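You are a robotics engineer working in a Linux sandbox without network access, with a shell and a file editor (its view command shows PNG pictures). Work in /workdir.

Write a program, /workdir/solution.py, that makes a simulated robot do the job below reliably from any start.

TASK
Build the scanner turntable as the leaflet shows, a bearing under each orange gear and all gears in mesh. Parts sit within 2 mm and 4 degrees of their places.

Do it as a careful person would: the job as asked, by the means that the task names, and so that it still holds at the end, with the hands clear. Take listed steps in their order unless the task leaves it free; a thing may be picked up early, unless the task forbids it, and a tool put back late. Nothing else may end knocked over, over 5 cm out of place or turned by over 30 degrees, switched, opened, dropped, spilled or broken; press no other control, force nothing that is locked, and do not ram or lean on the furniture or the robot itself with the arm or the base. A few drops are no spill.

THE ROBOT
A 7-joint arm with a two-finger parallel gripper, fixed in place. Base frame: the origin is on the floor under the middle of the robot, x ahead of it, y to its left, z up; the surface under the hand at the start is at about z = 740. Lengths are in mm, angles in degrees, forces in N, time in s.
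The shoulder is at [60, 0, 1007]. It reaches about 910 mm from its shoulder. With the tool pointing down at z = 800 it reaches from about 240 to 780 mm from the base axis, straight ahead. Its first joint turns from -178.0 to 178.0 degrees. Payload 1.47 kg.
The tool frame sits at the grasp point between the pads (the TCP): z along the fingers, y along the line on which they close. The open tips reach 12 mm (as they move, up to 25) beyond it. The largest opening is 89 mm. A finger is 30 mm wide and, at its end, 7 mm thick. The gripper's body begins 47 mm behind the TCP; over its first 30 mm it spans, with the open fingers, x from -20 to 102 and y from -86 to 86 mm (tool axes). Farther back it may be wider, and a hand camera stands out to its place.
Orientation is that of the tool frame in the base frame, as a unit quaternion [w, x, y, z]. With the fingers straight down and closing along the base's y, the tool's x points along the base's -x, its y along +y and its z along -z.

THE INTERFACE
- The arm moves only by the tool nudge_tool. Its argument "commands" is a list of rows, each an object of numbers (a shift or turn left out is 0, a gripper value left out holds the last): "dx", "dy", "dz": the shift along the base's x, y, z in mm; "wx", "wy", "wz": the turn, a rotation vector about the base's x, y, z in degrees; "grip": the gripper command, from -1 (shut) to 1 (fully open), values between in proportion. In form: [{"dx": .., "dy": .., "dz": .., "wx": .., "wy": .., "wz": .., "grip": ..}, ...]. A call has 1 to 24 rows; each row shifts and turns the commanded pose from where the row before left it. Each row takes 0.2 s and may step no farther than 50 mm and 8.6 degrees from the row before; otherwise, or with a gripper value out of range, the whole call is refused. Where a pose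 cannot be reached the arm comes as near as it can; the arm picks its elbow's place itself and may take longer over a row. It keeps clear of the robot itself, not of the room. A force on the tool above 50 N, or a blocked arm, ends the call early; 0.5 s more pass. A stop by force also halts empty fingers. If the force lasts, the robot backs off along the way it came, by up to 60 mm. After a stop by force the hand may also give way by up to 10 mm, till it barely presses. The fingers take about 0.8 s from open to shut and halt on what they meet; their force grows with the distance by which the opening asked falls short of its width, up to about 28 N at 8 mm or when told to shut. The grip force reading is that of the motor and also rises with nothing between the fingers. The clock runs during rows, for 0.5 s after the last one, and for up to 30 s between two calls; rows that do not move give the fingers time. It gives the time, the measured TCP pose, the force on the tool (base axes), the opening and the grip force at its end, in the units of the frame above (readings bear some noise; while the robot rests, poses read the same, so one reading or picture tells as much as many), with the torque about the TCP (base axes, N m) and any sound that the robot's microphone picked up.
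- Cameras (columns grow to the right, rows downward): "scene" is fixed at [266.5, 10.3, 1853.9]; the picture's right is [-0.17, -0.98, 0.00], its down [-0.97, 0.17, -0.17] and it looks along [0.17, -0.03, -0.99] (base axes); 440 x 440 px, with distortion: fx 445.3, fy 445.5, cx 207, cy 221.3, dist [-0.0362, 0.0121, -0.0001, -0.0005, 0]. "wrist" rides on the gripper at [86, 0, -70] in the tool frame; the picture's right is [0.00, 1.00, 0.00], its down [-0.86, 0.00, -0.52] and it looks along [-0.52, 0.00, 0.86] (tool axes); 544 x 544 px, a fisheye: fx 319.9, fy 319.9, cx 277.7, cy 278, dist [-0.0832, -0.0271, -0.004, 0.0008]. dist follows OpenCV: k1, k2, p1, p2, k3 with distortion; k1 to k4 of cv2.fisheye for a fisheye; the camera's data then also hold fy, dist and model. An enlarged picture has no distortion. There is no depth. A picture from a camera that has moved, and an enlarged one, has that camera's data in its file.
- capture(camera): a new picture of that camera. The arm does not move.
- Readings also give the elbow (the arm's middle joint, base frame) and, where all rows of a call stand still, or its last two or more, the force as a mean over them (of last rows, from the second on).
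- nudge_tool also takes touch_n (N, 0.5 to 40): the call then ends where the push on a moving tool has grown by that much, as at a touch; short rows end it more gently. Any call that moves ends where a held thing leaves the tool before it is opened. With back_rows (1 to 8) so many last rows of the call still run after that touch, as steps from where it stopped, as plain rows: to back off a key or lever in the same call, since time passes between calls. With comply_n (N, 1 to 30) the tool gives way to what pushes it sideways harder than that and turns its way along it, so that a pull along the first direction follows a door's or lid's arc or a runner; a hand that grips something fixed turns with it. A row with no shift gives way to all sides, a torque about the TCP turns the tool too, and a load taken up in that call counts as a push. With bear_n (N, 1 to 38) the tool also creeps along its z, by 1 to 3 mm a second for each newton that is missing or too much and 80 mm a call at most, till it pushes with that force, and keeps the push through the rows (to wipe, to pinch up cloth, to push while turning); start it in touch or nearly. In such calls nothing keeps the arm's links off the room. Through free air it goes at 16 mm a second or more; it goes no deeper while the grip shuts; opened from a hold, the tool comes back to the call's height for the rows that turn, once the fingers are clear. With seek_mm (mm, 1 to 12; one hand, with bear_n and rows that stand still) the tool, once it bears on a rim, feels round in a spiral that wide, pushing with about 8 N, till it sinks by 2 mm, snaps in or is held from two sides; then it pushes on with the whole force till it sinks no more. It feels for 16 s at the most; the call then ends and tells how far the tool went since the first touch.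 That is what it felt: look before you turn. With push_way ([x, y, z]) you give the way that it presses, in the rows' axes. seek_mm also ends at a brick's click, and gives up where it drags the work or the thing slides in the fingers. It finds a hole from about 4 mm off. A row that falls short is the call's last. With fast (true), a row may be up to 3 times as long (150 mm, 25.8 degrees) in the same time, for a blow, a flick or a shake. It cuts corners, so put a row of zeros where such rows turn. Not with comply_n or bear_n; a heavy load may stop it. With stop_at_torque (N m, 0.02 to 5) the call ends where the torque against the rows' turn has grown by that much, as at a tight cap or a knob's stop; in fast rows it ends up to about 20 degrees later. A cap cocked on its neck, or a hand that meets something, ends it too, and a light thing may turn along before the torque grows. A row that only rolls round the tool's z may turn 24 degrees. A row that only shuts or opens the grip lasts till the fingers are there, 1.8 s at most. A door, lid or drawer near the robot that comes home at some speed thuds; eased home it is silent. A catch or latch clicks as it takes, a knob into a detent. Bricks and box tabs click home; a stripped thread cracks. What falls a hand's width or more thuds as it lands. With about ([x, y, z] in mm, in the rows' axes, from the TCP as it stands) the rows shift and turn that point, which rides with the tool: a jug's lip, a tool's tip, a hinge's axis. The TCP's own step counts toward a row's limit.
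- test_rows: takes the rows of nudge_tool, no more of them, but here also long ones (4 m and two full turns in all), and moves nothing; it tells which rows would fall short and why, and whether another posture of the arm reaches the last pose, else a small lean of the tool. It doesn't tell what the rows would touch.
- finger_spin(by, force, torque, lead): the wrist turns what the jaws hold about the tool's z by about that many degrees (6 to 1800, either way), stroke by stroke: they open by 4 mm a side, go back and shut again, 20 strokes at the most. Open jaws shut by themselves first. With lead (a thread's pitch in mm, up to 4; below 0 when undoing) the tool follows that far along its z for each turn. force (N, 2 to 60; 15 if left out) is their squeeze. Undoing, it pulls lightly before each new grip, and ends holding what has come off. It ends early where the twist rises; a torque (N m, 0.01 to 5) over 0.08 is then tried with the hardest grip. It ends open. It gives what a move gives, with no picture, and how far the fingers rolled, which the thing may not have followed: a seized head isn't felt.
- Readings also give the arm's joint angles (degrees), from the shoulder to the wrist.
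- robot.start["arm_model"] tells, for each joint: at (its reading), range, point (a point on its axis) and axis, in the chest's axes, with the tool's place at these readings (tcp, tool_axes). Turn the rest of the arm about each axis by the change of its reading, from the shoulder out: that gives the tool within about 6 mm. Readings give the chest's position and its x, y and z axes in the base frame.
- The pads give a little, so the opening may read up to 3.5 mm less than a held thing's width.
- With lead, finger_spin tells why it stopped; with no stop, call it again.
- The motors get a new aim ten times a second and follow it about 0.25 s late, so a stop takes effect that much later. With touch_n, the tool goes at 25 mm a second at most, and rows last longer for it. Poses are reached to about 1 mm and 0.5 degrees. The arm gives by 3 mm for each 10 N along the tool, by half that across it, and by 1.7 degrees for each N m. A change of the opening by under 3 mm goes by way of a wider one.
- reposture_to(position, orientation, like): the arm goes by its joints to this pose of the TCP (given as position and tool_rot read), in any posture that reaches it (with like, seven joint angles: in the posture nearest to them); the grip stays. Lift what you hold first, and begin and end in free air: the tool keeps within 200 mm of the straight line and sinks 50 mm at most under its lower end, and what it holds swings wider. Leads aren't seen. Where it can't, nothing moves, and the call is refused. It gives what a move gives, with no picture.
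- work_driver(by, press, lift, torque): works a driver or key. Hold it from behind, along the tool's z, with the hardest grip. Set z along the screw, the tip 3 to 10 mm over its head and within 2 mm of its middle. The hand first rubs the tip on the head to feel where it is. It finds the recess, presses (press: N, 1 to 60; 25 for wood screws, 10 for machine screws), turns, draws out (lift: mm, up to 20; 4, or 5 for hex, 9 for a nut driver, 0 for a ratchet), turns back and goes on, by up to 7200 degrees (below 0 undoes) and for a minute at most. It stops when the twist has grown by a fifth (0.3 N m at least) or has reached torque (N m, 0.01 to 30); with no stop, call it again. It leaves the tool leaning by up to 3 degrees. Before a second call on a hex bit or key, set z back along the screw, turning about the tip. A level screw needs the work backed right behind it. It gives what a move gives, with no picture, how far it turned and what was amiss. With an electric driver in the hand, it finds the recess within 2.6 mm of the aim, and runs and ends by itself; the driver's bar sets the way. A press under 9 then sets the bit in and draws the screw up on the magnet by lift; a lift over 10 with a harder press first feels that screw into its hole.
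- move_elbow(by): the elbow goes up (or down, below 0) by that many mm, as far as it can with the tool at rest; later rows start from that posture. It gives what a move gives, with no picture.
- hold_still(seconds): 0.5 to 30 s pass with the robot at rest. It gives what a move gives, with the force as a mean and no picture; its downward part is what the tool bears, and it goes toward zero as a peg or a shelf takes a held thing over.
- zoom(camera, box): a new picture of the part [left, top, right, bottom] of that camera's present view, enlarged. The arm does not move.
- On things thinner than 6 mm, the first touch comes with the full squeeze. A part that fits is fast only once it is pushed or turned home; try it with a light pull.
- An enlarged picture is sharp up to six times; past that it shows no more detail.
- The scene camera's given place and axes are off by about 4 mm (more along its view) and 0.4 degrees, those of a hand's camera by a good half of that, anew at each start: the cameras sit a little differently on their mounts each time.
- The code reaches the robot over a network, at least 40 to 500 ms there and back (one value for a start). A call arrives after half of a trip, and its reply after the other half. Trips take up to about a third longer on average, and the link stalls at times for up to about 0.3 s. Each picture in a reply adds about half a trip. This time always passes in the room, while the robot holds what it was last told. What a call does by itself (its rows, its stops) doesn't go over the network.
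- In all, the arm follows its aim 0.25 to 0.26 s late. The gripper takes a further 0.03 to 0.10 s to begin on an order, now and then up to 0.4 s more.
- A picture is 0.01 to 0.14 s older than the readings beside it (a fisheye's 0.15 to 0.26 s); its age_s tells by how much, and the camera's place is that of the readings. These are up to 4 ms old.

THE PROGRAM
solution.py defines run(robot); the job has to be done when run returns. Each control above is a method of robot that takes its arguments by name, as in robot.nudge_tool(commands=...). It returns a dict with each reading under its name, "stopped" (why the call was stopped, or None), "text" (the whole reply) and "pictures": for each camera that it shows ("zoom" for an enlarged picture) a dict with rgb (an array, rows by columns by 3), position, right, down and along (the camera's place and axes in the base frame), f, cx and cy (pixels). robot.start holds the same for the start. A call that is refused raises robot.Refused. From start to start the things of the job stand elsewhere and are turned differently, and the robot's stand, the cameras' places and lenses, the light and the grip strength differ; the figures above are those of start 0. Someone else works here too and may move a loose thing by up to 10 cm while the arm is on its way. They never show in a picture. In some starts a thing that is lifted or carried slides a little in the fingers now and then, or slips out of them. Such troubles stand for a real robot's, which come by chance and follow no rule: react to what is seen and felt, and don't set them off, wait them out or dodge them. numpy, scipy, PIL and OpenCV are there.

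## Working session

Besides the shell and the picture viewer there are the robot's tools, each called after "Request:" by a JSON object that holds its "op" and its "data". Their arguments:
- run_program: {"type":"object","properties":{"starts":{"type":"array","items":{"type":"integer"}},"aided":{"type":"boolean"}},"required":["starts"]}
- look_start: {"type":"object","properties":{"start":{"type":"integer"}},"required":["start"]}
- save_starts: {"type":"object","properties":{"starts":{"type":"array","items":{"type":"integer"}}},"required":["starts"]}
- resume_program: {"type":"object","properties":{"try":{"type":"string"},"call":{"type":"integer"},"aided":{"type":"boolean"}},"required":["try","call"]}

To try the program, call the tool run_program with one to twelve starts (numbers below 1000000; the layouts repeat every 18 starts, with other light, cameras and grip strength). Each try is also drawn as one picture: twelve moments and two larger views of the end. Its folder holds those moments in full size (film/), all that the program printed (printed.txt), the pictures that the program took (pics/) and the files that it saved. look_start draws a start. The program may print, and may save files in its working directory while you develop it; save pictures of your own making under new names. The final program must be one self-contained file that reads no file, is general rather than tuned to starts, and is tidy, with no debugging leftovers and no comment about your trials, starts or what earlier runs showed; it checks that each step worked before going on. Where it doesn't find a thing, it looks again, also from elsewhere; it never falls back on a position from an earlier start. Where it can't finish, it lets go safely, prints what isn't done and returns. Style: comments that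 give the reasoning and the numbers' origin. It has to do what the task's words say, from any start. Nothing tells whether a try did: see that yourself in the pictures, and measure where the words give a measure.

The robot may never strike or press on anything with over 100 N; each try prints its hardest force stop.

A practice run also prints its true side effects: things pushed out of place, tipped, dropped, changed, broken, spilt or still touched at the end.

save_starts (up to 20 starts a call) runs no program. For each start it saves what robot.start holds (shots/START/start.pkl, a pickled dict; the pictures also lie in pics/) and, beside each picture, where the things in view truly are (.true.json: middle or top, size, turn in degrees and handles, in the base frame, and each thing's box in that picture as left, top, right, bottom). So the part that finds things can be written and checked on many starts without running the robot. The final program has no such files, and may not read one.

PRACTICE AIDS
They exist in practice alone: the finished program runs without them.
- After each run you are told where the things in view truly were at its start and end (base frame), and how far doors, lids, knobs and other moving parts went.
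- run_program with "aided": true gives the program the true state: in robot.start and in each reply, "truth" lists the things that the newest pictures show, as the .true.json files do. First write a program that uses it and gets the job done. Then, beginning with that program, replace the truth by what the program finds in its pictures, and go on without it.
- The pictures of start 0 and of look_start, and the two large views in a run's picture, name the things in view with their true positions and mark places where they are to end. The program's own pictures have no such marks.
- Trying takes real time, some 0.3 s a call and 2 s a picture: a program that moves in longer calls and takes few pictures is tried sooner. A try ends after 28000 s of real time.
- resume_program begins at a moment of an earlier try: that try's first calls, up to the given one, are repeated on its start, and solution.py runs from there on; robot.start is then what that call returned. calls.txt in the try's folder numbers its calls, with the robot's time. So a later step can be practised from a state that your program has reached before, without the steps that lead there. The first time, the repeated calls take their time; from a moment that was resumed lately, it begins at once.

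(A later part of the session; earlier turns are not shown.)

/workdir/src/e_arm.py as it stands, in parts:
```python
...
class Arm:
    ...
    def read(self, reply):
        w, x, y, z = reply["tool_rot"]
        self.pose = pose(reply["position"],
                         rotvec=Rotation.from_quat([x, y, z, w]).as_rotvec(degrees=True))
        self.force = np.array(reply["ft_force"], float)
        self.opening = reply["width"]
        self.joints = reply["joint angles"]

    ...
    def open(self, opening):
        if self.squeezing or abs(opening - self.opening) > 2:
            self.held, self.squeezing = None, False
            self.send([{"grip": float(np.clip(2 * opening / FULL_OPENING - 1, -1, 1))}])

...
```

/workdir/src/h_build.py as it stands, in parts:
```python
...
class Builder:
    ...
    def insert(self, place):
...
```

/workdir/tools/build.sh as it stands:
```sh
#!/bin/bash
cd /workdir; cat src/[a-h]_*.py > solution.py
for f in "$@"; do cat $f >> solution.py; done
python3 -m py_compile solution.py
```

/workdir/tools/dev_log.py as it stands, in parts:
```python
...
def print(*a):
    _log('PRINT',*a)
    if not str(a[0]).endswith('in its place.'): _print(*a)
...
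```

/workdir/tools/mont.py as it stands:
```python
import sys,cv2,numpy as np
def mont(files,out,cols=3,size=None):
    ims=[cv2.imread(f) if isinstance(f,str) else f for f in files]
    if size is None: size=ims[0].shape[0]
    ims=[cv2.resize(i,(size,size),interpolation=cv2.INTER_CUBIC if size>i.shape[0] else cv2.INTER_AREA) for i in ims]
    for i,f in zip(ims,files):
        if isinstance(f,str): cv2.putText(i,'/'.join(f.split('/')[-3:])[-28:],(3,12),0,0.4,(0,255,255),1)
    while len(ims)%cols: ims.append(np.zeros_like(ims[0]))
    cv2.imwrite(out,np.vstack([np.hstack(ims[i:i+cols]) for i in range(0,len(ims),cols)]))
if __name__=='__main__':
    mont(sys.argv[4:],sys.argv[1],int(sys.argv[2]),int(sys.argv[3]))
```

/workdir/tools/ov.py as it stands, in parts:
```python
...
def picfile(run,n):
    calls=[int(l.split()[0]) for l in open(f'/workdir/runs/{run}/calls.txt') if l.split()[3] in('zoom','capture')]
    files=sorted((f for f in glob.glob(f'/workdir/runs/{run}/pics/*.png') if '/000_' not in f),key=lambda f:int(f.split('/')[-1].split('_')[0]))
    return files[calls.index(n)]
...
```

```bash
cd /workdir && cat src/h_build.py; cat tools/dev_log.py
```

```text
# -------------------------------------------------------------------------- the job

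ATTEMPTS = 6        # for each part
SPREAD = 16.0       # how much wider than a part the fingers come down around it


def grasps(part, lean):
    """The tool poses that grip a part, leaning about the closing line by that much."""
    kind = part.kind
    # A leaning finger reaches deepest at one corner; a round part is taken near it.
    corner = 0.0 if kind.hollow else -np.clip(lean, -9, 9)
    height = kind.grip_height + (15 - abs(corner)) * abs(np.sin(np.radians(lean)))
    hand = DOWN @ pose(rotvec=(0, lean, 0)) @ inv(pose((corner, 0, tip_depth(kind.grip_width))))
    return [part.pose @ pose(polar(kind.grip_offset, line, height), line + turn) @ hand
            for line in kind.grip_lines for turn in kind.grip_turns]


class Builder:
    def __init__(self, robot):
        self.arm = Arm(robot)
        self.eyes = Eyes(robot, self.arm)
        self.bench = Bench(self.arm, self.eyes)
        self.turntable = self.bench.turntable
        self.source = None      # where the carried part was picked up

    def build(self):
        self.arm.unwind(lookout(450, 5))
        self.bench.survey(KINDS)
        self.persist(self.calibrate)
        self.persist(self.overlook)
        for kind in LEAFLET_ORDER:
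            for place in kind.places:
                self.persist(self.mount, kind, place)
                print(f"The {kind.name} is in its place.")

    def persist(self, step, *arguments):
        for attempts_left in reversed(range(ATTEMPTS)):
            try:
                return step(*arguments)
            except Setback as setback:
                if not attempts_left:
                    raise
                print(f"Trying again: {setback}.")
                self.empty_hand()

    # ---- looking

    def find(self, kind):
        """A loose thing of that kind; if none is known, it is searched for."""
        if not self.bench.of_kind(kind):
            self.bench.search("wrist", [kind])
        if not self.bench.of_kind(kind):
            self.bench.survey([kind])
        if not self.bench.of_kind(kind):
            raise Setback(f"no {kind.name} is to be seen")
        return min(self.bench.of_kind(kind), key=lambda part: apart(part.pose, self.arm.pose))

    def lose(self, part):
        self.bench.lying.remove(part)
        self.bench.search("wrist", [part.kind])
        return Setback(f"the {part.kind.name} is not where it was")

    def calibrate(self):
        """Measures the wrist camera's mount by looking at the platter from all round."""
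        platter, sightings = self.find(PLATTER), []
        ahead = heading(platter.pose[:3, 3])
        for turn, height in ((-135, 120), (-45, 100), (45, 120), (135, 100)):
            above = pose(platter.pose[:3, 3] + (0, 0, height), ahead + turn) @ DOWN
            self.bench.travel(self.bench.drawn_in(above))
            view = self.eyes.closeup(platter.pose, PLATTER.radius + 10, PLATTER.height)
            guess = match(view, PLATTER.rough, [platter.pose], 30)
            guess = match(view, PLATTER.shape, [guess], 8)
            T, share = fit(view, PLATTER.shape, guess, FREE, self.arm.fingers())
            if share < CONVINCING:
                raise self.lose(platter)
            platter.pose = pose((*T[:2, 3], TABLE), yaw_of(T))
            sightings.append((view, T))
        if not self.eyes.adjust_mount(sightings):
            raise Setback("the platter moved while the camera was being checked")

    def measure_turntable(self, needed):
        """Measures it afresh, as pushes shift it; gives the picture, or None if it isn't there."""
        turntable = self.turntable
        radius = RING.radius + 3 if turntable.seated(PLANET) else PIN_CIRCLE + 15
        view = self.eyes.closeup(turntable.pose @ pose((0, 0, DECK)), radius, PIN_TOP - DECK)
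        seen = turntable.measure(view, turntable.pose, self.bench.hand(), needed)
        if seen is None:
            return None
        turntable.pose = seen
        return view

    def overlook(self):
        """Brings the camera over the turntable and measures it from there."""
        # The camera stands 86 mm out from the TCP. It has to see past a carried part,
        # which is kept low; with an empty hand it can stand back.
        out, height = (95, 80) if self.bench.carried else (60, 120)
        for _ in range(3):
            middle, aim = self.find(BASE).pose[:3, 3], self.arm.aim
            T = pose(yaw=heading(middle) + np.clip(wrist_turn(aim), -100, 100) - attitude(aim)[2]) @ aim
            T = shifted(T, middle - apply(T, (out, 0, -70)))
            self.bench.travel(self.bench.drawn_in(at_height(T, TABLE + height + self.bench.hang(T))))
            view = self.measure_turntable(needed=2)
            if view:
                return view
            self.bench.lying.remove(self.turntable)
        raise Setback("the turntable cannot be measured")

    # ---- handling

    def mount(self, kind, place):
        self.pick(self.find(kind))
        try:
            self.insert(place)
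        except Slipped as setback:
            print(f"Looking where it fell: {setback}.")
        if not self.persist(self.inspect, kind, place):
            raise Setback(f"the {kind.name} is not in its seat")

    def plan_grasp(self, part):
        """An upright grasp with room to spare if there is one, else a tighter or leaning one."""
        for lean in range(0, 31, 6):
            for spread in (SPREAD, 6):
                opening = part.kind.grip_width + spread
                poses = [T for signed in {lean, -lean} for T in grasps(part, signed)]
                grasp = self.bench.choose(poses, opening, but=part)
                if grasp is not None:
                    return grasp, opening
        raise Setback(f"the hand cannot get at the {part.kind.name}")

    def pick(self, part):
        arm, bench, kind = self.arm, self.bench, part.kind
        above = max(drum[-1] for drum in kind.drums) - kind.grip_height + 20
        grasp, opening = self.plan_grasp(part)
        for _ in range(4):      # until it lies right under the hand
            arm.open(opening)
            bench.travel(shifted(grasp, (0, 0, above)))
            seen = bench.examine(kind, part.pose, 20)
            if seen is None:
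                raise self.lose(part)
            part.pose = seen
            grasp, opening = self.plan_grasp(part)
            if apart(grasp, arm.pose) < 10 and abs(wrist_turn(grasp) - wrist_turn(arm.pose)) < 20:
                break
        bench.travel(shifted(grasp, (0, 0, above - 12)))
        arm.open(opening)
        if arm.move(grasp, 3, touch=4) and arm.pose[2, 3] > grasp[2, 3] + 2:
            raise Setback(f"a finger met something beside the {kind.name}")
        arm.shut()
        if abs(arm.opening - kind.grip_width) > 3:
            raise Setback(f"the fingers closed to {arm.opening:.0f} mm, not on the {kind.name}")
        arm.held = arm.opening
        bench.lying.remove(part)
        bench.carried, self.source = Part(kind, inv(arm.pose) @ part.pose), part.pose

    def plan_seating(self, place):
        part = self.bench.carried
        poses = [self.turntable.pose @ seat @ inv(part.pose)
                 for seat in self.turntable.seats(part.kind, place)]
        target = self.bench.choose(poses, self.arm.opening + part.kind.release)
        if target is None:
            raise Setback(f"the {part.kind.name} cannot be seated as it is held")
        return target

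    def line_up(self, place):
        """Holds the part over its seat and measures both; gives the tool pose that joins them."""
        arm, part, kind = self.arm, self.bench.carried, self.bench.carried.kind
        above = max(PIN_TOP, kind.entry) + HEADROOM - kind.seat
        self.find(BASE)
        if kind is PLATTER:     # from right above, it hides the whole turntable
            self.overlook()
        target = self.plan_seating(place)
        for _ in range(4):
            self.bench.travel(shifted(target, (0, 0, above)))
            if kind is not PLATTER and not self.measure_turntable(needed=1):
                self.overlook()
                self.bench.travel(shifted(self.plan_seating(place), (0, 0, above)))
            guess = arm.pose @ part.pose
            view = self.eyes.closeup(guess, kind.radius + 12, kind.height)
            alike = [s for other in self.turntable.parts if other.kind.shape.tone is warm is kind.shape.tone
                     for s in other.solids(self.turntable.pose)]
            seen = sight(view, kind.shape, guess, 12, arm.fingers() + alike)
            if seen is None:
                raise Setback(f"the {kind.name} cannot be made out in the fingers")
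            part.pose = inv(arm.pose) @ seen
            target = self.plan_seating(place)
            if apart(target, arm.pose) < 8 and abs(wrist_turn(target) - wrist_turn(arm.pose)) < 20:
                break
        return target

    def lower(self, target):
        """Feels the part down to target; tells whether it got there."""
        for radius in (0, 1, 1, 1.6, 2.2):
            if radius:
                self.arm.wiggle(radius)
            self.arm.move(shifted(target, (0, 0, -1)), 1.2, touch=6)
            if self.arm.pose[2, 3] < target[2, 3] + 2:      # any hold-up is 4 mm or more
                return True
        return False

    def insert(self, place):
        arm, kind = self.arm, self.bench.carried.kind
        for _ in range(3):
            target = self.line_up(place)
            entry = shifted(target, (0, 0, kind.entry - kind.seat + 3))
            self.bench.travel(shifted(target, (0, 0, max(PIN_TOP, kind.entry) - kind.seat + 7)))
            if not arm.move(entry, 4, touch=4) and self.lower(target):
                arm.open(arm.opening + kind.release)
                return
            arm.rise_to(entry[2, 3], 5)
        raise Setback(f"the {kind.name} does not go down into its seat")

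    def inspect(self, kind, place):
        """Tells whether such a part now sits in that seat, and if so enters it as seated."""
        self.empty_hand()
        turntable = self.turntable
        part = Part(kind, turntable.seats(kind, place)[0])
        turntable.parts.append(part)        # for now, so that what it covers isn't looked for
        try:
            view = (self.eyes.closeup(turntable.pose @ part.pose, kind.radius, kind.height)
                    if kind is PLATTER else self.overlook())
        finally:
            turntable.parts.remove(part)
        seat, rim = turntable.pose @ part.pose, lathe([(kind.radius, 0)], 8)
        screens = [apply(turntable.pose, s) for s in turntable.screens(part)]
        seen = sight(view, kind.shape, seat, 3, self.arm.fingers() + screens)
        if seen is None or apart(seen, seat) > 2 or np.max(apply(inv(seat) @ seen, rim)[:, 2]) > 2.5:
            return False
        seen = inv(turntable.pose) @ seen
        part.pose = pose((*(seen if kind is RING else part.pose)[:2, 3], kind.seat), yaw_of(seen))
        turntable.parts.append(part)
        return True

    def empty_hand(self):
        """Puts back what the hand still holds, and lifts the fingers clear."""
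        arm, bench = self.arm, self.bench
        if arm.held:
            part = bench.carried
            target = self.source @ inv(part.pose)
            bench.travel(shifted(target, (0, 0, 25)))
            arm.move(shifted(target, (0, 0, -3)), 2, touch=3)
            bench.lying.append(Part(part.kind, self.source))
            arm.open(arm.opening + 8)
        elif arm.squeezing:
            arm.open(arm.opening + 8)
        bench.carried = None
        arm.rise_to(TABLE + 110, 10)

    def withdraw(self):
        self.empty_hand()
        self.arm.rise_to(TABLE + 180)

    def undone(self):
        return [kind.name for kind in LEAFLET_ORDER
                for _ in kind.places[len(self.turntable.seated(kind)):]]


def run(robot):
    builder = Builder(robot)
    for stage in (builder.build, builder.withdraw):
        try:
            stage()
        except (Setback, robot.Refused) as trouble:
            print(f"Stopped: {trouble}.")
    undone = builder.undone()
    print("Not done: " + ", ".join(undone) + "." if undone else "The turntable is built.")


# ======================= DEV HOOKS =======================
import pickle as _pk, time as _tm, traceback as _tb
_LOG=open('log.txt','w'); _N=[0]; _FITS=[]; _T=[0.0]
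def _log(*a):
    _LOG.write(f'[{_N[0]:3d} {_T[0]:5.0f}] '+' '.join(str(x) for x in a)+'\n'); _LOG.flush()
def _p(T): return 'None' if T is None else f'({T[0,3]:.2f},{T[1,3]:.2f},{T[2,3]:.2f}) y{yaw_of(T):.1f} t{tilt_of(T):.1f}'
def _sn(s):
    for k in KINDS:
        if k.shape is s: return k.name
    return s.tone.__name__
_print=print
def print(*a):
    _log('PRINT',*a)
    if not str(a[0]).endswith('in its place.'): _print(*a)
_fit0=fit
def fit(view,shape,start,slack,hiders=(),*a,**k):
    T,sh=_fit0(view,shape,start,slack,hiders,*a,**k); shapes=[shape]
    _log('   fit',view.lens.get('n'),'+'.join(_sn(s) for s in shapes),'F' if slack is FREE else 'L',_p(T),f'{sh:.2f}',f'#{len(_FITS)}')
    _FITS.append(dict(n=view.lens.get('n'),cam=view.pose,shapes=[(None if _sn(s)!=s.tone.__name__ else [np.float32(x) for x in s.solids],_sn(s),s.face,s.period,[np.float32(x) for x in s.screens]) for s in shapes],start=start,T=T,slack=slack,hiders=[np.float32(x) for x in hiders],share=sh))
    return T,sh
def _wrap(cls,name,show=lambda r:''):
    f=getattr(cls,name)
    def g(self,*a,**k):
        _log('>',name,*[getattr(x,'name',None) or getattr(getattr(x,'kind',None),'name','') or (x if isinstance(x,str) else '') for x in a])
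        r=f(self,*a,**k)
        s=show(r)
        if s: _log('<',name,s)
        return r
    setattr(cls,name,g)
for _n in ('calibrate','overlook','pick','insert','inspect','empty_hand'):
    if hasattr(Builder,_n): _wrap(Builder,_n)
_wrap(Arm,'wiggle'); _wrap(Builder,'line_up',_p); _wrap(Turntable,'measure',_p); _wrap(Bench,'search'); _wrap(Bench,'examine',_p)
_am=Eyes.adjust_mount
def _adj(self,s):
    r=_am(self,s); m=self.mounts['wrist']; _log('mount',r,m[:3,3].round(2),rotvec_of(m).round(2))
    for v,T in s: _log('    ',_p(v.given@m@inv(v.pose)@T))
    return r
Eyes.adjust_mount=_adj
class _R:
    def __init__(s,r): s._r=r; s.start=r.start; s.Refused=r.Refused
    def __getattr__(s,n):
        f=getattr(s._r,n)
        def g(**k):
            _N[0]+=1
            try: r=f(**k)
            except s._r.Refused as e: _log('REFUSED',n,e); raise
            for p in (r.get('pictures') or {}).values(): p['n']=_N[0]
            if 't' in r: _T[0]=r['t']
            if 'position' in r:
                c=k.get('commands',[])
                extra={a:b for a,b in r.items() if 'sound' in a or 'hear' in a}
                _log('  ',n[:5],len(c),{a:b for a,b in k.items() if a not in('commands','position','orientation','like')} or '',r['position'],'F',r['ft_force'],'M',r['moment'],'w',r['width'],'j7',r['joint angles'][6],r['stopped'] or '',extra or '')
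            if r.get('truth') and n=='zoom':
                for t in r['truth']: _log('      truth',t['name'],t['centre'],t['yaw'],t['tilt'])
            return r
        return g
_run0=run
def run(robot):
    t=_tm.process_time()
    try: _run0(_R(robot))
    except Exception: _log(_tb.format_exc()); _print(_tb.format_exc()[-900:])
    finally:
        _pk.dump(_FITS,open('fits.pkl','wb')); _print('calls',_N[0],'t',_T[0],'cpu',round(_tm.process_time()-t))
```

```bash
cd /workdir && bash tools/build.sh tools/dev_log.py && ls runs | tail -8 && cat tools/lg.sh
```

```text
010_start16
011_start0
012_start0
013_start0
014_start0
014_start15
014_start16
014_start3
#!/bin/bash
# lg.sh run from to [pattern]
grep -v truth runs/$1/log.txt | awk -v a=$2 -v b=$3 '{n=substr($0,2,4)+0; if(n>=a&&n<=b)print}' | grep -E "${4:-.}" | sed -E "s/ M \[[^]]*\]//; s/: the force on the tool changed.*//; s/ +/ /g; s/\{'touch_n': ([0-9.]+)\}/t\1/" | cut -c1-170
```

Request:
{"op": "run_program", "data": {"starts": [0,15,16,1,2,4], "aided": true}}

```text
start 0: the program ran to its end; ended at 345 s after 220 calls; force stops 0; side effects: none; picture: runs/015_start0/film.png
truly, at the start (base frame, mm): turntable base middle [569.0, 20.0, 770.0], turned 88.0 degrees; ball bearing middle [507.0, 290.0, 743.0], turned 14.0 degrees; planet gear middle [308.0, -276.0, 747.0], turned -132.0 degrees; ball bearing middle [511.0, -325.0, 743.0], turned 72.0 degrees; planet gear middle [524.0, -244.0, 747.0], turned 104.0 degrees; ball bearing middle [425.0, -25.0, 743.0], turned -30.0 degrees; planet gear middle [499.0, -124.0, 747.0], turned 174.0 degrees; sun gear middle [416.0, 179.0, 747.0], turned 13.0 degrees; ring gear middle [676.0, 279.0, 755.0], turned 176.0 degrees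; gear keeper middle [362.0, 63.0, 744.0], turned -13.0 degrees; turntable platter middle [658.0, -235.0, 758.0], turned 20.0 degrees
truly, at the end (base frame, mm): turntable base middle [570.0, 21.0, 770.0], turned 88.0 degrees; turntable platter middle [571.0, 20.0, 814.0], turned 43.0 degrees; leaflet middle [859.0, -30.0, 873.0], turned -90.0 degrees
The turntable is built.
calls 220 t 344.4 cpu 16

start 15: the program ran to its end; ended at 428 s after 262 calls; force stops 0; side effects: none; picture: runs/015_start15/film.png
truly, at the start (base frame, mm): turntable base middle [666.0, 45.0, 770.0], turned -6.0 degrees; ball bearing middle [430.0, 50.0, 743.0], turned 75.0 degrees; planet gear middle [529.0, -75.0, 747.0], turned -137.0 degrees; ball bearing middle [633.0, 239.0, 743.0], turned 146.0 degrees; planet gear middle [519.0, 13.0, 747.0], turned 87.0 degrees; ball bearing middle [576.0, 158.0, 743.0], turned 130.0 degrees; planet gear middle [567.0, -233.0, 747.0], turned 176.0 degrees; sun gear middle [527.0, 101.0, 747.0], turned -114.0 degrees; ring gear middle [594.0, 362.0, 755.0], turned 36.0 degrees; gear keeper middle [494.0, 208.0, 744.0], turned 139.0 degrees; turntable platter middle [700.0, -140.0, 758.0], turned 6.0 degrees
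truly, at the end (base frame, mm): turntable base middle [666.0, 46.0, 770.0], turned -5.0 degrees; planet gear middle [694.0, 26.0, 783.0], turned -147.0 degrees; planet gear middle [635.0, 32.0, 783.0], turned 116.0 degrees; planet gear middle [670.0, 79.0, 783.0], turned 165.0 degrees; sun gear middle [666.0, 46.0, 783.0], turned -137.0 degrees; ring gear middle [600.0, 362.0, 755.0], turned 32.0 degrees; gear keeper middle [494.0, 208.0, 744.0], turned 139.0 degrees; turntable platter middle [700.0, -140.0, 758.0], turned 6.0 degrees; leaflet middle [923.0, 60.0, 873.0], turned -92.0 degrees
Trying again: the ring gear cannot be made out in the fingers.
Trying again: the ring gear cannot be made out in the fingers.
Trying again: the ring gear cannot be made out in the fingers.
Trying again: the ring gear cannot be made out in the fingers.
Trying again: the ring gear cannot be made out in the fingers.
Stopped: the ring gear cannot be made out in the fingers.
Not done: ring gear, keeper, platter.
calls 262 t 427.8 cpu 18

start 16: the program ran to its end; ended at 279 s after 212 calls; force stops 0; side effects: none; picture: runs/015_start16/film.png
truly, at the start (base frame, mm): turntable base middle [663.0, 94.0, 770.0], turned -88.0 degrees; ball bearing middle [801.0, 275.0, 743.0], turned 10.0 degrees; planet gear middle [536.0, 136.0, 747.0], turned 170.0 degrees; ball bearing middle [476.0, 69.0, 743.0], turned -63.0 degrees; planet gear middle [537.0, -29.0, 747.0], turned 115.0 degrees; ball bearing middle [571.0, 205.0, 743.0], turned -132.0 degrees; planet gear middle [558.0, -190.0, 747.0], turned -28.0 degrees; sun gear middle [471.0, 166.0, 747.0], turned 57.0 degrees; ring gear middle [640.0, 444.0, 755.0], turned 175.0 degrees; gear keeper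 middle [707.0, 254.0, 744.0], turned 12.0 degrees; turntable platter middle [690.0, -106.0, 758.0], turned 6.0 degrees
truly, at the end (base frame, mm): turntable base middle [663.0, 93.0, 770.0], turned -89.0 degrees; planet gear middle [646.0, 64.0, 783.0], turned -151.0 degrees; planet gear middle [697.0, 93.0, 783.0], turned 113.0 degrees; planet gear middle [646.0, 121.0, 783.0], turned -6.0 degrees; sun gear middle [663.0, 93.0, 783.0], turned 11.0 degrees; ring gear middle [640.0, 444.0, 755.0], turned 175.0 degrees; gear keeper middle [707.0, 254.0, 744.0], turned 12.0 degrees; turntable platter middle [690.0, -106.0, 758.0], turned 6.0 degrees
Trying again: a finger met something beside the ring gear.
Trying again: a finger met something beside the ring gear.
Trying again: a finger met something beside the ring gear.
Trying again: a finger met something beside the ring gear.
Trying again: a finger met something beside the ring gear.
Stopped: a finger met something beside the ring gear.
Not done: ring gear, keeper, platter.
calls 212 t 278.8 cpu 14

start 1: the program ran to its end; ended at 355 s after 229 calls; force stops 0; side effects: none; picture: runs/015_start1/film.png
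truly, at the start (base frame, mm): turntable base middle [563.0, 99.0, 770.0], turned 178.0 degrees; ball bearing middle [343.0, 243.0, 743.0], turned 83.0 degrees; planet gear middle [484.0, -52.0, 747.0], turned 164.0 degrees; ball bearing middle [684.0, 17.0, 743.0], turned 130.0 degrees; planet gear middle [370.0, -107.0, 747.0], turned -97.0 degrees; ball bearing middle [410.0, 167.0, 743.0], turned -96.0 degrees; planet gear middle [403.0, -205.0, 747.0], turned -101.0 degrees; sun gear middle [558.0, 250.0, 747.0], turned 100.0 degrees; ring gear middle [591.0, 374.0, 755.0], turned -65.0 degrees; gear keeper middle [697.0, 186.0, 744.0], turned -94.0 degrees; turntable platter middle [656.0, -108.0, 758.0], turned 25.0 degrees; stepper driver middle [516.0, -369.0, 756.0], turned -93.0 degrees; stepper driver middle [564.0, -370.0, 756.0], turned -86.0 degrees; stepper driver middle [518.0, -428.0, 756.0], turned -96.0 degrees; antistatic pad middle [540.0, -400.0, 742.0], turned -90.0 degrees; stepper driver middle [563.0, -430.0, 756.0], turned -83.0 degrees
truly, at the end (base frame, mm): turntable base middle [561.0, 100.0, 770.0], turned 178.0 degrees; ring gear middle [561.0, 102.0, 789.0], turned -39.0 degrees; turntable platter middle [561.0, 102.0, 814.0], turned 49.0 degrees; leaflet middle [869.0, 66.0, 873.0], turned -91.0 degrees
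Trying again: the ring gear is not where it was.
The turntable is built.
calls 229 t 354.4 cpu 17

start 2: the program ran to its end; ended at 313 s after 217 calls; force stops 0; side effects: none; picture: runs/015_start2/film.png
truly, at the start (base frame, mm): turntable base middle [630.0, 26.0, 770.0], turned -72.0 degrees; ball bearing middle [467.0, 49.0, 743.0], turned 18.0 degrees; planet gear middle [374.0, -7.0, 747.0], turned 20.0 degrees; ball bearing middle [409.0, -143.0, 743.0], turned -73.0 degrees; planet gear middle [762.0, -47.0, 747.0], turned 121.0 degrees; ball bearing middle [474.0, -167.0, 743.0], turned 180.0 degrees; planet gear middle [546.0, -266.0, 747.0], turned 70.0 degrees; sun gear middle [761.0, 102.0, 747.0], turned -94.0 degrees; ring gear middle [691.0, 216.0, 755.0], turned 102.0 degrees; gear keeper middle [563.0, 242.0, 744.0], turned -94.0 degrees; turntable platter middle [665.0, -215.0, 758.0], turned 93.0 degrees
truly, at the end (base frame, mm): turntable base middle [630.0, 24.0, 770.0], turned -72.0 degrees; turntable platter middle [631.0, 23.0, 814.0], turned 33.0 degrees; leaflet middle [920.0, 37.0, 873.0], turned -91.0 degrees; magnifying glass middle [870.0, -320.0, 749.0], turned 176.0 degrees
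The turntable is built.
calls 217 t 312.7 cpu 17

start 4: the program ran to its end; ended at 354 s after 230 calls; force stops 0; side effects: none; picture: runs/015_start4/film.png
truly, at the start (base frame, mm): turntable base middle [634.0, -22.0, 770.0], turned -107.0 degrees; ball bearing middle [482.0, 234.0, 743.0], turned 70.0 degrees; planet gear middle [477.0, -141.0, 747.0], turned 54.0 degrees; ball bearing middle [522.0, -228.0, 743.0], turned -62.0 degrees; planet gear middle [772.0, -58.0, 747.0], turned 43.0 degrees; ball bearing middle [491.0, -28.0, 743.0], turned 69.0 degrees; planet gear middle [524.0, -307.0, 747.0], turned -14.0 degrees; sun gear middle [584.0, 238.0, 747.0], turned 97.0 degrees; ring gear middle [714.0, 228.0, 755.0], turned 171.0 degrees; gear keeper middle [554.0, 133.0, 744.0], turned 94.0 degrees; turntable platter middle [703.0, -225.0, 758.0], turned 20.0 degrees
truly, at the end (base frame, mm): turntable base middle [634.0, -20.0, 770.0], turned -105.0 degrees; turntable platter middle [634.0, -20.0, 814.0], turned 35.0 degrees; leaflet middle [919.0, 35.0, 873.0], turned -92.0 degrees; magnifying glass middle [870.0, -370.0, 749.0], turned 176.0 degrees
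Trying again: the arm did not get there (out of reach).
Trying again: the arm did not get there (out of reach).
The turntable is built.
calls 230 t 354.3 cpu 17
```

```bash
cd /workdir && grep -n "pick ring" runs/015_start15/log.txt | head -2; n=$(grep "pick ring" runs/015_start15/log.txt | head -1 | cut -c2-4); bash tools/lg.sh 015_start15 $n $((n+22)); echo; n=$(grep "pick ring" runs/015_start16/log.txt | head -1 | cut -c2-4); bash tools/lg.sh 015_start16 $n $((n+12))
```

```text
1103:[162   256] > pick ring gear
1186:[179   287] > pick ring gear
[162 256] > measure 
[162 256] fit 162 planet gear L (635.91,33.04,776.00) y44.7 t0.0 0.83 #166
[162 256] fit 162 planet gear L (635.92,33.06,776.00) y44.8 t0.0 0.86 #167
[162 256] fit 162 planet gear L (636.16,32.86,776.00) y43.6 t0.0 0.73 #168
[162 256] fit 162 planet gear L (694.66,26.96,776.00) y-98.8 t0.0 0.86 #169
[162 256] fit 162 planet gear L (694.66,26.96,776.00) y-98.8 t0.0 0.87 #170
[162 256] fit 162 planet gear L (694.66,26.96,776.00) y-98.9 t0.0 0.86 #171
[162 256] fit 162 planet gear L (670.37,79.90,776.00) y-171.4 t0.0 0.92 #172
[162 256] fit 162 planet gear L (670.37,79.89,776.00) y-171.4 t0.0 0.93 #173
[162 256] fit 162 planet gear L (670.37,79.90,776.00) y-171.4 t0.0 0.92 #174
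[162 256] fit 162 sun gear L (666.54,46.48,776.00) y-167.0 t0.0 0.74 #175
[162 256] fit 162 sun gear L (666.54,46.46,776.00) y-167.0 t0.0 0.75 #176
[162 256] fit 162 sun gear L (667.71,47.20,776.00) y-179.8 t0.0 0.18 #177
[162 256] fit 162 sun gear L (666.55,46.47,776.00) y-167.0 t0.0 0.75 #178
[162 256] < measure (666.68,46.52,740.00) y-155.7 t0.0
[162 256] fit 162 planet gear F (670.29,79.99,775.22) y-171.4 t0.5 0.94 #179
[162 256] fit 162 planet gear L (670.37,79.90,776.00) y-171.4 t0.0 0.92 #180
[162 256] PRINT The planet gear is in its place.
[162 256] > pick ring gear
[163 258] nudge 1 [648.7, -10.3, 882.4] F [-0.4, -0.1, 0.4] w 23.6 j7 -65.9 
[164 261] nudge 11 [621.6, 305.8, 839.0] F [0.2, -0.1, -0.5] w 23.6 j7 3.8 
[165 262] nudge 3 [620.8, 307.1, 813.8] F [-0.6, 0.4, -0.2] w 23.6 j7 4.5 
[165 262] > examine ring gear 
[166 262] fit 166 ring gear F (594.32,362.39,740.27) y1.5 t0.2 0.90 #181
[166 262] fit 166 ring gear L (594.14,362.43,740.00) y1.7 t0.0 0.87 #182
[166 262] < examine (594.14,362.43,740.00) y1.7 t0.0
[167 264] nudge 3 [624.3, 314.2, 802.7] F [0.8, 0.5, 0.4] w 23.6 j7 4.5 
[168 266] nudge 7 t4 [624.7, 313.8, 783.6] F [0.4, -0.2, -0.2] w 23.6 j7 4.6 
[169 268] nudge 1 [624.5, 313.8, 783.4] F [-0.1, 0.3, 0.4] w 7.5 j7 4.7 
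[169 268] > insert 
[169 268] > line_up 
[170 269] nudge 3 [624.1, 313.1, 856.6] F [-0.4, -1.0, -1.0] w 7.5 j7 3.7 
[171 272] nudge 13 [660.2, -11.4, 858.1] F [-0.6, -0.2, -0.9] w 7.5 j7 8.2 
[172 272] > measure 
[172 272] fit 172 planet gear L (636.06,32.75,776.00) y44.5 t0.0 0.93 #183
[172 272] fit 172 planet gear L (636.07,32.76,776.00) y44.5 t0.0 0.93 #184
[172 272] fit 172 planet gear L (636.06,32.75,776.00) y44.4 t0.0 0.94 #185
[172 272] fit 172 planet gear L (694.64,26.84,776.00) y-98.6 t0.0 0.90 #186
[172 272] fit 172 planet gear L (694.63,26.81,776.00) y-98.5 t0.0 0.89 #187
[172 272] fit 172 planet gear L (694.29,26.16,776.00) y-102.1 t0.0 0.20 #188
[172 272] fit 172 planet gear L (670.32,80.06,776.00) y-171.3 t0.0 0.92 #189
[172 272] fit 172 planet gear L (670.32,80.06,776.00) y-171.3 t0.0 0.91 #190
[172 272] fit 172 planet gear L (670.32,80.06,776.00) y-171.3 t0.0 0.91 #191
[172 272] fit 172 sun gear L (666.76,46.14,776.00) y-167.0 t0.0 0.91 #192
[172 272] fit 172 sun gear L (666.73,46.16,776.00) y-166.9 t0.0 0.91 #193
[172 272] fit 172 sun gear L (667.21,47.61,776.00) y169.3 t0.0 0.48 #194
[172 272] fit 172 sun gear L (666.78,46.12,776.00) y-167.2 t0.0 0.95 #195
[172 272] < measure (666.85,46.26,740.00) y-155.7 t0.0
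[173 272] fit 173 ring gear F (668.33,45.78,814.74) y-37.3 t0.2 0.41 #196
[173 272] PRINT Trying again: the ring gear cannot be made out in the fingers.
[173 272] > empty_hand
[174 277] nudge 11 [625.0, 313.3, 858.4] F [0.5, -0.1, -0.9] w 7.5 j7 4.0 
[175 278] nudge 4 [623.9, 314.5, 808.5] F [0.4, 0.1, -0.6] w 7.5 j7 4.6 
[176 282] nudge 15 t3 [625.2, 313.8, 783.6] F [-0.8, 0.8, -0.8] w 7.5 j7 4.8 stopped in row 15
[177 284] nudge 3 [625.2, 313.8, 783.6] F [0.4, 0.3, -0.3] w 7.5 j7 4.8 
[178 285] nudge 1 [624.7, 313.8, 783.6] F [-0.7, 0.0, 0.1] w 15.6 j7 4.8 
[179 287] nudge 7 [625.1, 313.2, 849.7] F [0.8, 0.1, -0.3] w 15.6 j7 3.9 
[179 287] > pick ring gear
[180 288] nudge 1 [625.2, 313.2, 849.9] F [-0.2, 0.2, 0.2] w 22.8 j7 3.9 
[181 290] nudge 4 [623.9, 313.2, 815.5] F [0.0, 0.6, -0.7] w 22.8 j7 4.7 
[181 290] > examine ring gear 
[182 290] fit 182 ring gear F (595.62,362.53,740.17) y0.6 t0.1 0.89 #197
[182 290] fit 182 ring gear L (595.51,362.55,740.00) y0.7 t0.0 0.88 #198
[182 290] < examine (595.51,362.55,740.00) y0.7 t0.0
[183 292] nudge 3 [624.6, 313.2, 803.0] F [0.4, 0.0, -0.4] w 22.8 j7 5.7 
[184 294] nudge 7 t4 [624.4, 313.2, 783.0] F [-0.7, -1.0, -0.4] w 22.8 j7 5.9 

[179 239] > measure 
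[179 239] fit 179 planet gear L (647.56,63.46,776.00) y88.7 t0.0 0.87 #181
[179 239] fit 179 planet gear L (647.55,63.46,776.00) y88.7 t0.0 0.87 #182
[179 239] fit 179 planet gear L (647.58,63.44,776.00) y88.6 t0.0 0.85 #183
[179 239] fit 179 planet gear L (697.73,92.84,776.00) y-54.6 t0.0 0.89 #184
[179 239] fit 179 planet gear L (697.74,92.83,776.00) y-54.6 t0.0 0.90 #185
[179 239] fit 179 planet gear L (697.98,92.81,776.00) y-67.9 t0.0 0.04 #186
[179 239] fit 179 planet gear L (646.32,121.07,776.00) y-126.3 t0.0 0.97 #187
[179 239] fit 179 planet gear L (646.32,121.06,776.00) y-126.3 t0.0 0.97 #188
[179 239] fit 179 planet gear L (646.32,121.06,776.00) y-126.3 t0.0 0.97 #189
[179 239] fit 179 sun gear L (663.87,92.37,776.00) y-139.3 t0.0 0.85 #190
[179 239] fit 179 sun gear L (663.86,92.38,776.00) y-139.2 t0.0 0.84 #191
[179 239] fit 179 sun gear L (666.21,91.85,776.00) y-160.3 t0.0 0.18 #192
[179 239] fit 179 sun gear L (663.88,92.37,776.00) y-139.3 t0.0 0.85 #193
[179 239] < measure (663.87,92.40,740.00) y-119.0 t0.0
[179 239] fit 179 planet gear F (646.74,121.09,777.03) y-126.2 t2.4 0.97 #194
[179 239] PRINT The planet gear is in its place.
[179 239] > pick ring gear
[180 240] nudge 1 [678.1, 34.0, 882.9] F [0.0, -0.2, -0.8] w 23.9 j7 -93.7 
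[181 244] nudge 15 [596.0, 466.1, 840.0] F [0.4, 0.6, 0.3] w 23.9 j7 -18.0 
[182 245] nudge 3 [594.9, 465.4, 814.2] F [-0.5, 0.0, 0.4] w 23.9 j7 -17.9 
[182 245] > examine ring gear 
[183 245] fit 183 ring gear F (640.64,443.64,741.13) y3.9 t0.2 0.91 #195
[183 245] < examine (640.64,443.64,740.00) y3.9 t0.0
[184 247] nudge 3 [589.6, 468.5, 803.8] F [0.0, -1.5, 1.5] w 23.9 j7 -17.1 
[185 248] nudge 7 t4 [589.7, 468.7, 803.9] F [-1.3, -3.5, 1.3] w 23.9 j7 -17.3 stopped in row 2
[185 248] PRINT Trying again: a finger met something beside the ring gear.
[185 248] > empty_hand
[186 249] nudge 5 [589.0, 468.9, 851.8] F [0.1, 0.6, 0.3] w 23.9 j7 -18.0 
[186 249] > pick ring gear
[187 251] nudge 4 [588.9, 468.9, 815.6] F [0.4, 0.3, -0.4] w 23.9 j7 -17.2 
[187 251] > examine ring gear 
[188 251] fit 188 ring gear F (640.35,443.69,740.32) y3.7 t0.3 0.91 #196
[188 251] fit 188 ring gear L (640.38,443.48,740.00) y3.8 t0.0 0.89 #197
[188 251] < examine (640.38,443.48,740.00) y3.8 t0.0
[189 252] nudge 3 [589.9, 468.4, 804.3] F [-0.7, -1.1, 1.5] w 23.9 j7 -17.2 
[190 253] nudge 7 t4 [590.0, 468.7, 804.2] F [-0.3, -1.1, 1.0] w 23.9 j7 -17.3 stopped in row 2
[190 253] PRINT Trying again: a finger met something beside the ring gear.
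[190 253] > empty_hand
[191 255] nudge 5 [588.6, 468.5, 850.2] F [-0.1, 0.6, -0.5] w 23.9 j7 -17.7 
[191 255] > pick ring gear
```

```bash
cd /workdir && grep -B8 -A3 "out of reach" runs/015_start4/log.txt | grep -v truth | cut -c1-200; grep -B12 -A25 "not where it was" runs/015_start1/log.txt | cut -c1-170
```

```text
[183   282]    nudge 4 {'touch_n': 4} [672.0, 23.6, 838.1] F [0.2, 0.0, -0.8] M [0.07, -0.02, 0.02] w 7.7 j7 50.5  
[184   287]    nudge 18 {'touch_n': 6} [671.9, 23.0, 817.4] F [0.1, 0.7, 3.0] M [0.05, -0.03, 0.01] w 7.7 j7 50.6  
[185   288]    nudge 1  [672.1, 23.1, 816.2] F [0.0, -0.1, -0.7] M [-0.02, -0.01, 0.0] w 16.1 j7 50.7  
[185   288] > inspect ring gear 
[185   288] > empty_hand
[186   289]    nudge 4  [670.9, 21.7, 851.4] F [0.5, -0.3, 0.0] M [0.01, 0.02, -0.01] w 16.1 j7 49.8  
[186   289] > overlook
[187   291]    nudge 5  [589.1, 19.9, 885.8] F [0.1, -0.7, 0.8] M [0.01, -0.03, -0.01] w 16.1 j7 51.7  
[187   291] PRINT Trying again: the arm did not get there (out of reach).
[187   291] > empty_hand
[187   291] > inspect ring gear 
[187   291] > empty_hand
--
[189   292] < measure (633.95,-18.40,740.00) y-14.9 t0.0
[189   292]    fit 189 ring gear F (634.28,-18.44,773.95) y-17.5 t0.2 0.90 #219
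[189   292]    fit 189 ring gear L (634.26,-18.41,774.00) y-17.5 t0.0 0.90 #220
[189   292] PRINT The ring gear is in its place.
[189   292] > pick keeper
[190   294]    nudge 1  [595.3, 27.9, 884.8] F [-0.3, 0.1, 0.1] M [0.01, 0.0, 0.03] w 32.1 j7 56.6  
[191   296]    nudge 7  [527.8, 136.5, 843.5] F [-0.2, -0.1, -0.2] M [-0.01, -0.03, 0.0] w 32.1 j7 19.3  
[192   298]    nudge 4  [528.4, 137.0, 793.7] F [-0.1, -0.8, -1.0] M [0.0, 0.03, 0.03] w 32.1 j7 23.3  
[192   298] PRINT Trying again: the arm did not get there (out of reach).
[192   298] > empty_hand
[193   300]    nudge 6  [528.0, 135.7, 851.6] F [0.2, 0.7, -0.1] M [0.01, 0.03, -0.02] w 31.7 j7 19.1  
[193   300] > pick keeper
[174   267]       truth ball bearing [560.0, 66.0, 779.0] 93.0 0
[174   267]       truth planet gear [591.0, 117.0, 783.0] -52.0 0
[174   267]       truth ball bearing [591.0, 117.0, 779.0] -107.0 0
[174   267]       truth planet gear [532.0, 118.0, 783.0] -53.0 0
[174   267]       truth sun gear [561.0, 100.0, 783.0] 130.0 0
[174   267]       truth ring gear [591.0, 374.0, 755.0] -65.0 0
[174   267]       truth gear keeper [697.0, 186.0, 744.0] -94.0 0
[174   267]       truth turntable platter [656.0, -108.0, 758.0] 25.0 0
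[174   267]       truth leaflet [869.0, 66.0, 873.0] -91.0 0
[174   267]    fit 174 ring gear F (589.98,374.33,740.18) y3.2 t0.1 0.85 #187
[174   267]    fit 174 ring gear L (589.94,374.35,740.00) y3.3 t0.0 0.84 #188
[174   267] < examine (589.94,374.35,740.00) y3.3 t0.0
[174   267] PRINT Trying again: the ring gear is not where it was.
[174   267] > empty_hand
[175   270]    nudge 3  [620.5, 325.3, 849.9] F [0.0, -0.2, -0.1] M [-0.01, -0.01, -0.04] w 23.5 j7 13.8  
[175   270] > pick ring gear
[176   272]    nudge 4  [621.7, 326.8, 814.7] F [0.4, 0.7, -0.1] M [0.02, -0.03, 0.0] w 23.5 j7 15.3  
[176   272] > examine ring gear  
[177   272]       truth turntable base [561.0, 100.0, 770.0] 178.0 0
[177   272]       truth ball bearing [532.0, 118.0, 779.0] 56.0 0
[177   272]       truth planet gear [560.0, 66.0, 783.0] -100.0 0
[177   272]       truth ball bearing [560.0, 66.0, 779.0] 93.0 0
[177   272]       truth planet gear [591.0, 117.0, 783.0] -52.0 0
[177   272]       truth ball bearing [591.0, 117.0, 779.0] -107.0 0
[177   272]       truth planet gear [532.0, 118.0, 783.0] -53.0 0
[177   272]       truth sun gear [561.0, 100.0, 783.0] 130.0 0
[177   272]       truth ring gear [591.0, 374.0, 755.0] -65.0 0
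[177   272]       truth gear keeper [697.0, 186.0, 744.0] -94.0 0
[177   272]       truth turntable platter [656.0, -108.0, 758.0] 25.0 0
[177   272]       truth leaflet [869.0, 66.0, 873.0] -91.0 0
[177   272]    fit 177 ring gear F (590.05,374.12,740.27) y3.2 t0.1 0.86 #189
[177   272]    fit 177 ring gear L (589.94,374.15,740.00) y3.3 t0.0 0.84 #190
[177   272] < examine (589.94,374.15,740.00) y3.3 t0.0
[178   274]    nudge 3  [621.3, 326.1, 802.3] F [0.6, 1.1, 0.7] M [-0.01, -0.04, -0.01] w 23.5 j7 15.5  
[179   276]    nudge 7 {'touch_n': 4} [621.8, 326.4, 783.5] F [0.2, -0.2, 0.3] M [-0.01, 0.07, 0.01] w 23.5 j7 15.8  
[180   277]    nudge 1  [621.6, 326.2, 783.4] F [-0.3, 0.1, 0.3] M [0.08, -0.08, -0.05] w 7.5 j7 16.3  
[180   277] > insert 
[180   277] > line_up 
```

```bash
cd /workdir && python tools/ov.py 015_start15 2 600 196 181 && cp view/m.png view/m1.png; cat tools/ov.py | head -50; ls runs/015_start16/film runs/015_start16/pics | head -40
```

```text
import sys,pickle,json,cv2,numpy as np
sys.path.insert(0,'/workdir'); sys.path.insert(0,'/workdir/tools')
import glob
exec(''.join(open(f).read() for f in sorted(glob.glob('/workdir/src/[a-h]_*.py'))))
from mont import mont
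TONES={f.__name__:f for f in (red,warm,blue,white,black,not_green)}
def picfile(run,n):
    calls=[int(l.split()[0]) for l in open(f'/workdir/runs/{run}/calls.txt') if l.split()[3] in('zoom','capture')]
    files=sorted((f for f in glob.glob(f'/workdir/runs/{run}/pics/*.png') if '/000_' not in f),key=lambda f:int(f.split('/')[-1].split('_')[0]))
    return files[calls.index(n)]
def load(run,n,cam=None):
    f=picfile(run,n)
    p=json.load(open(f[:-3]+'json')); p['rgb']=cv2.imread(f)[...,::-1].copy()
    v=View(p)
    if cam is not None: v.pose=cam
    return v
def fits(run): return pickle.load(open(f'/workdir/runs/{run}/fits.pkl','rb'))
def shapes_of(r):
    out=[]
    for sol,name,face,period,scr in r['shapes']:
        out.append([k for k in KINDS if k.name==name][0].shape if sol is None else Shape([np.float64(s) for s in sol],TONES[name],face,period,[np.float64(s) for s in scr]))
    return out
def draw(v,shapes,T,hiders=(),S=2):
    im=cv2.resize(v.lens['rgb'][...,::-1],None,fx=S,fy=S,interpolation=cv2.INTER_CUBIC)
    for s in shapes:
        p,n,l=outline(v,s,T,v.mask([*hiders,*(apply(T,x) for x in s.screens)]))
        if len(p):
            for u in (v.project(apply(T,p))+.5)*S-.5: cv2.circle(im,(int(round(u[0])),int(round(u[1]))),1,(255,255,0),-1)
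    return im
if __name__=='__main__':
    run=sys.argv[1]; F=fits(run); ims=[]
    for i in sys.argv[4:]:
        r=F[int(i)]; v=load(run,r['n'],r['cam']); im=draw(v,shapes_of(r),r['T'],r['hiders'])
        cv2.putText(im,f"#{i} n{r['n']} {r['share']:.2f}",(5,30),0,1,(0,255,255),2); ims.append(im)
    mont(ims,'/workdir/view/m.png',int(sys.argv[2]),int(sys.argv[3]))
runs/015_start16/film:
00_0s.png
01_13s.png
02_40s.png
03_59s.png
04_76s.png
05_93s.png
06_119s.png
07_140s.png
08_167s.png
09_197s.png
10_248s.png
11_279s.png

runs/015_start16/pics:
000_scene.json
000_scene.png
000_wrist.json
000_wrist.png
004_scene.json
004_scene.png
005_zoom.json
005_zoom.png
006_zoom.json
006_zoom.png
007_zoom.json
007_zoom.png
008_zoom.json
008_zoom.png
009_zoom.json
009_zoom.png
010_zoom.json
010_zoom.png
012_zoom.json
012_zoom.png
013_zoom.json
013_zoom.png
014_zoom.json
014_zoom.png
015_zoom.json
```

View /workdir/view/m1.png

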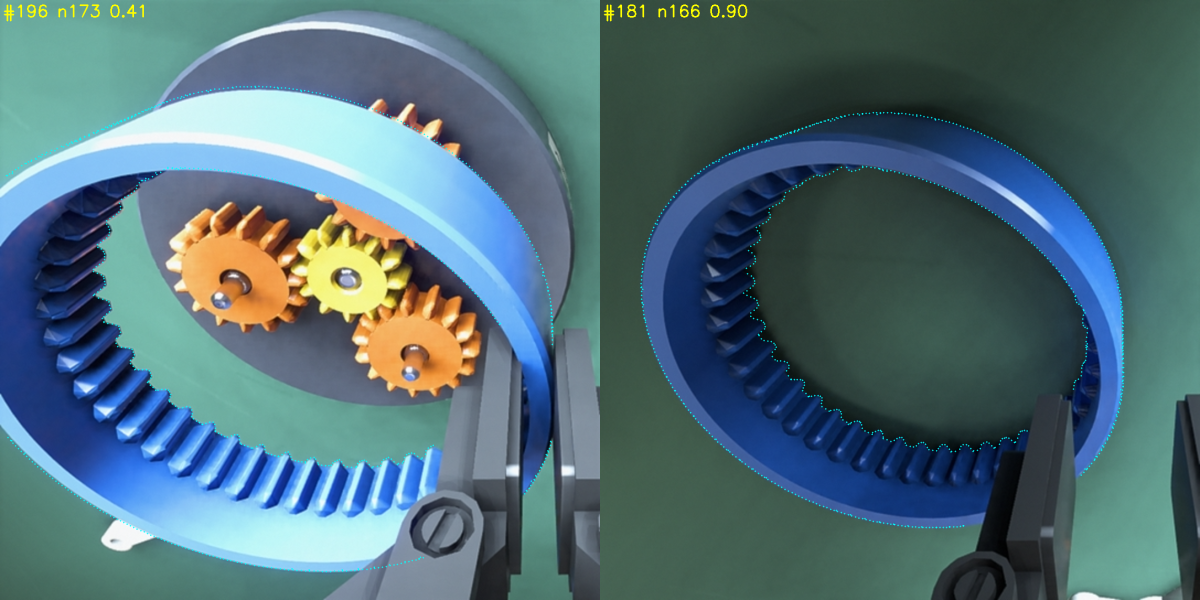

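View /workdir/runs/015_start16/film.png

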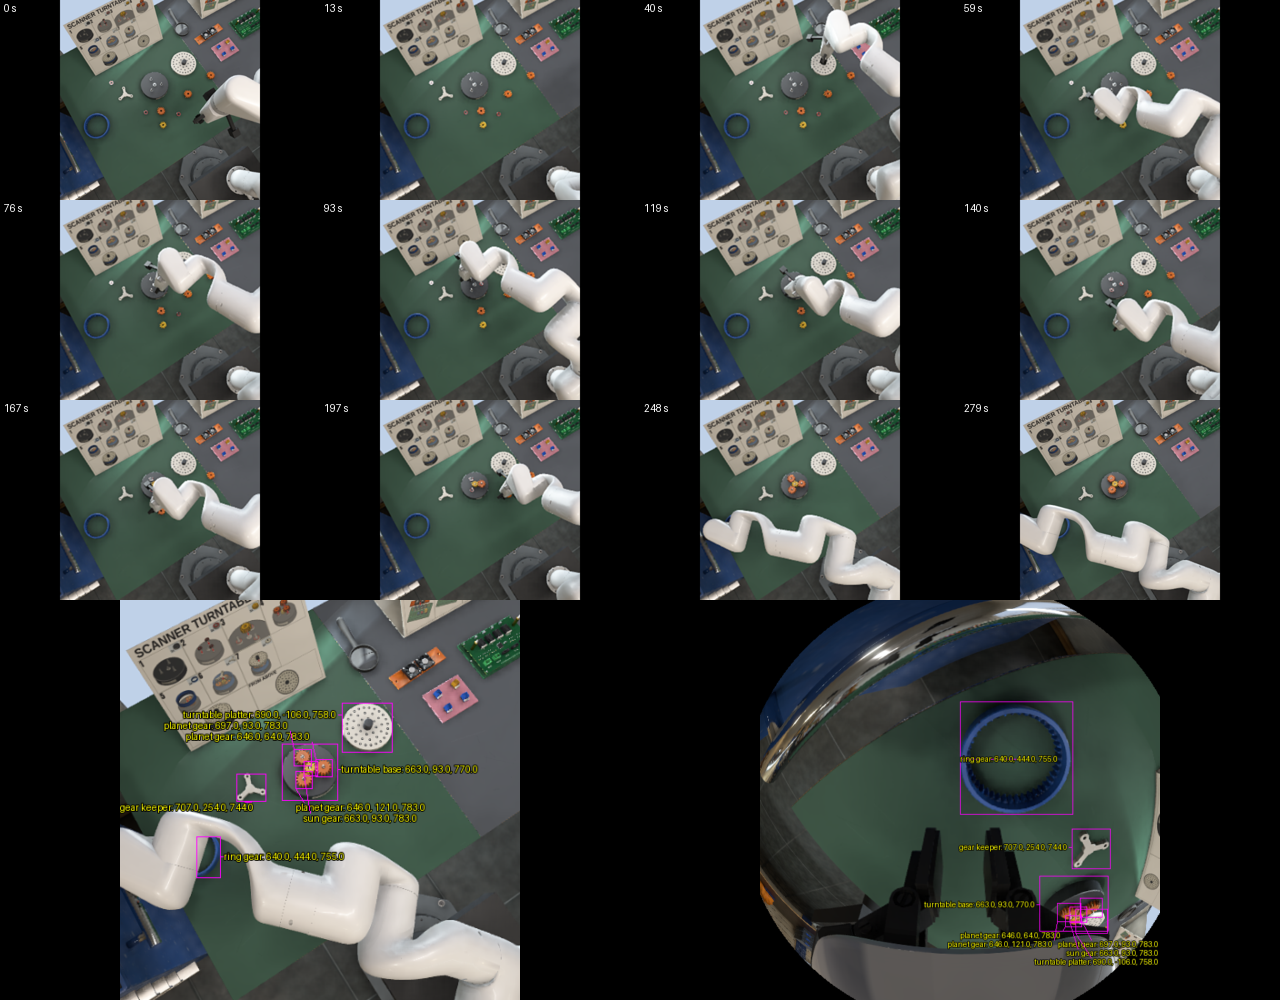

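```bash
cd /workdir && python - <<'E'
import cv2,sys
sys.path.insert(0,'tools')
from ov import *
a=cv2.imread('runs/015_start16/pics/004_scene.png'); a=cv2.resize(a,None,fx=2,fy=2,interpolation=cv2.INTER_CUBIC)
a=np.uint8(255*(a/255.)**0.6)
b=cv2.imread(picfile('015_start16',183)); b=np.uint8(255*(b/255.)**0.6)
c=cv2.imread('runs/015_start16/pics/000_wrist.png'); c=np.uint8(255*(c/255.)**0.6)
d=cv2.imread('runs/015_start16/film/10_248s.png');d=np.uint8(255*(d/255.)**0.6)
mont([a,b,c,d],'view/m.png',2,700)
print(open('runs/015_start16/pics/004_scene.json').read())
E
grep -v truth runs/015_start16/log.txt | grep -E "^\[(184|185|189|190|194|195) " | cut -c1-250
```

```text
{"position": [377.9, 279.9, 1777.3], "right": [-0.5314, -0.8471, 0.0], "down": [-0.8186, 0.5135, -0.2573], "along": [0.2179, -0.1367, -0.9663], "f": 457.7, "cx": 207.0, "cy": 221.3, "fy": 458.0, "dist": [-0.0362, 0.0121, -0.0001, -0.0005, 0], "model": "radial", "age_s": 0.069}
[184   247]    nudge 3  [589.6, 468.5, 803.8] F [0.0, -1.5, 1.5] M [0.3, -0.03, -0.11] w 23.9 j7 -17.1  
[185   248]    nudge 7 {'touch_n': 4} [589.7, 468.7, 803.9] F [-1.3, -3.5, 1.3] M [0.36, -0.11, -0.02] w 23.9 j7 -17.3 stopped in row 2: the force on the tool changed by as much as was asked; the commanded pose now lies on the row's line, as far alon
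[185   248] PRINT Trying again: a finger met something beside the ring gear.
[185   248] > empty_hand
[189   252]    nudge 3  [589.9, 468.4, 804.3] F [-0.7, -1.1, 1.5] M [0.27, -0.08, -0.02] w 23.9 j7 -17.2  
[190   253]    nudge 7 {'touch_n': 4} [590.0, 468.7, 804.2] F [-0.3, -1.1, 1.0] M [0.14, -0.07, -0.01] w 23.9 j7 -17.3 stopped in row 2: the force on the tool changed by as much as was asked; the commanded pose now lies on the row's line, as far alon
[190   253] PRINT Trying again: a finger met something beside the ring gear.
[190   253] > empty_hand
[194   258]    nudge 3  [590.4, 469.2, 804.3] F [-0.4, -3.3, 3.8] M [0.53, -0.24, 0.04] w 23.9 j7 -17.2  
[195   259]    nudge 7 {'touch_n': 4} [590.6, 469.3, 804.2] F [-2.0, -1.7, 1.5] M [0.36, -0.12, -0.01] w 23.9 j7 -17.4 stopped in row 2: the force on the tool changed by as much as was asked; the commanded pose now lies on the row's line, as far alon
[195   259] PRINT Trying again: a finger met something beside the ring gear.
[195   259] > empty_hand
```

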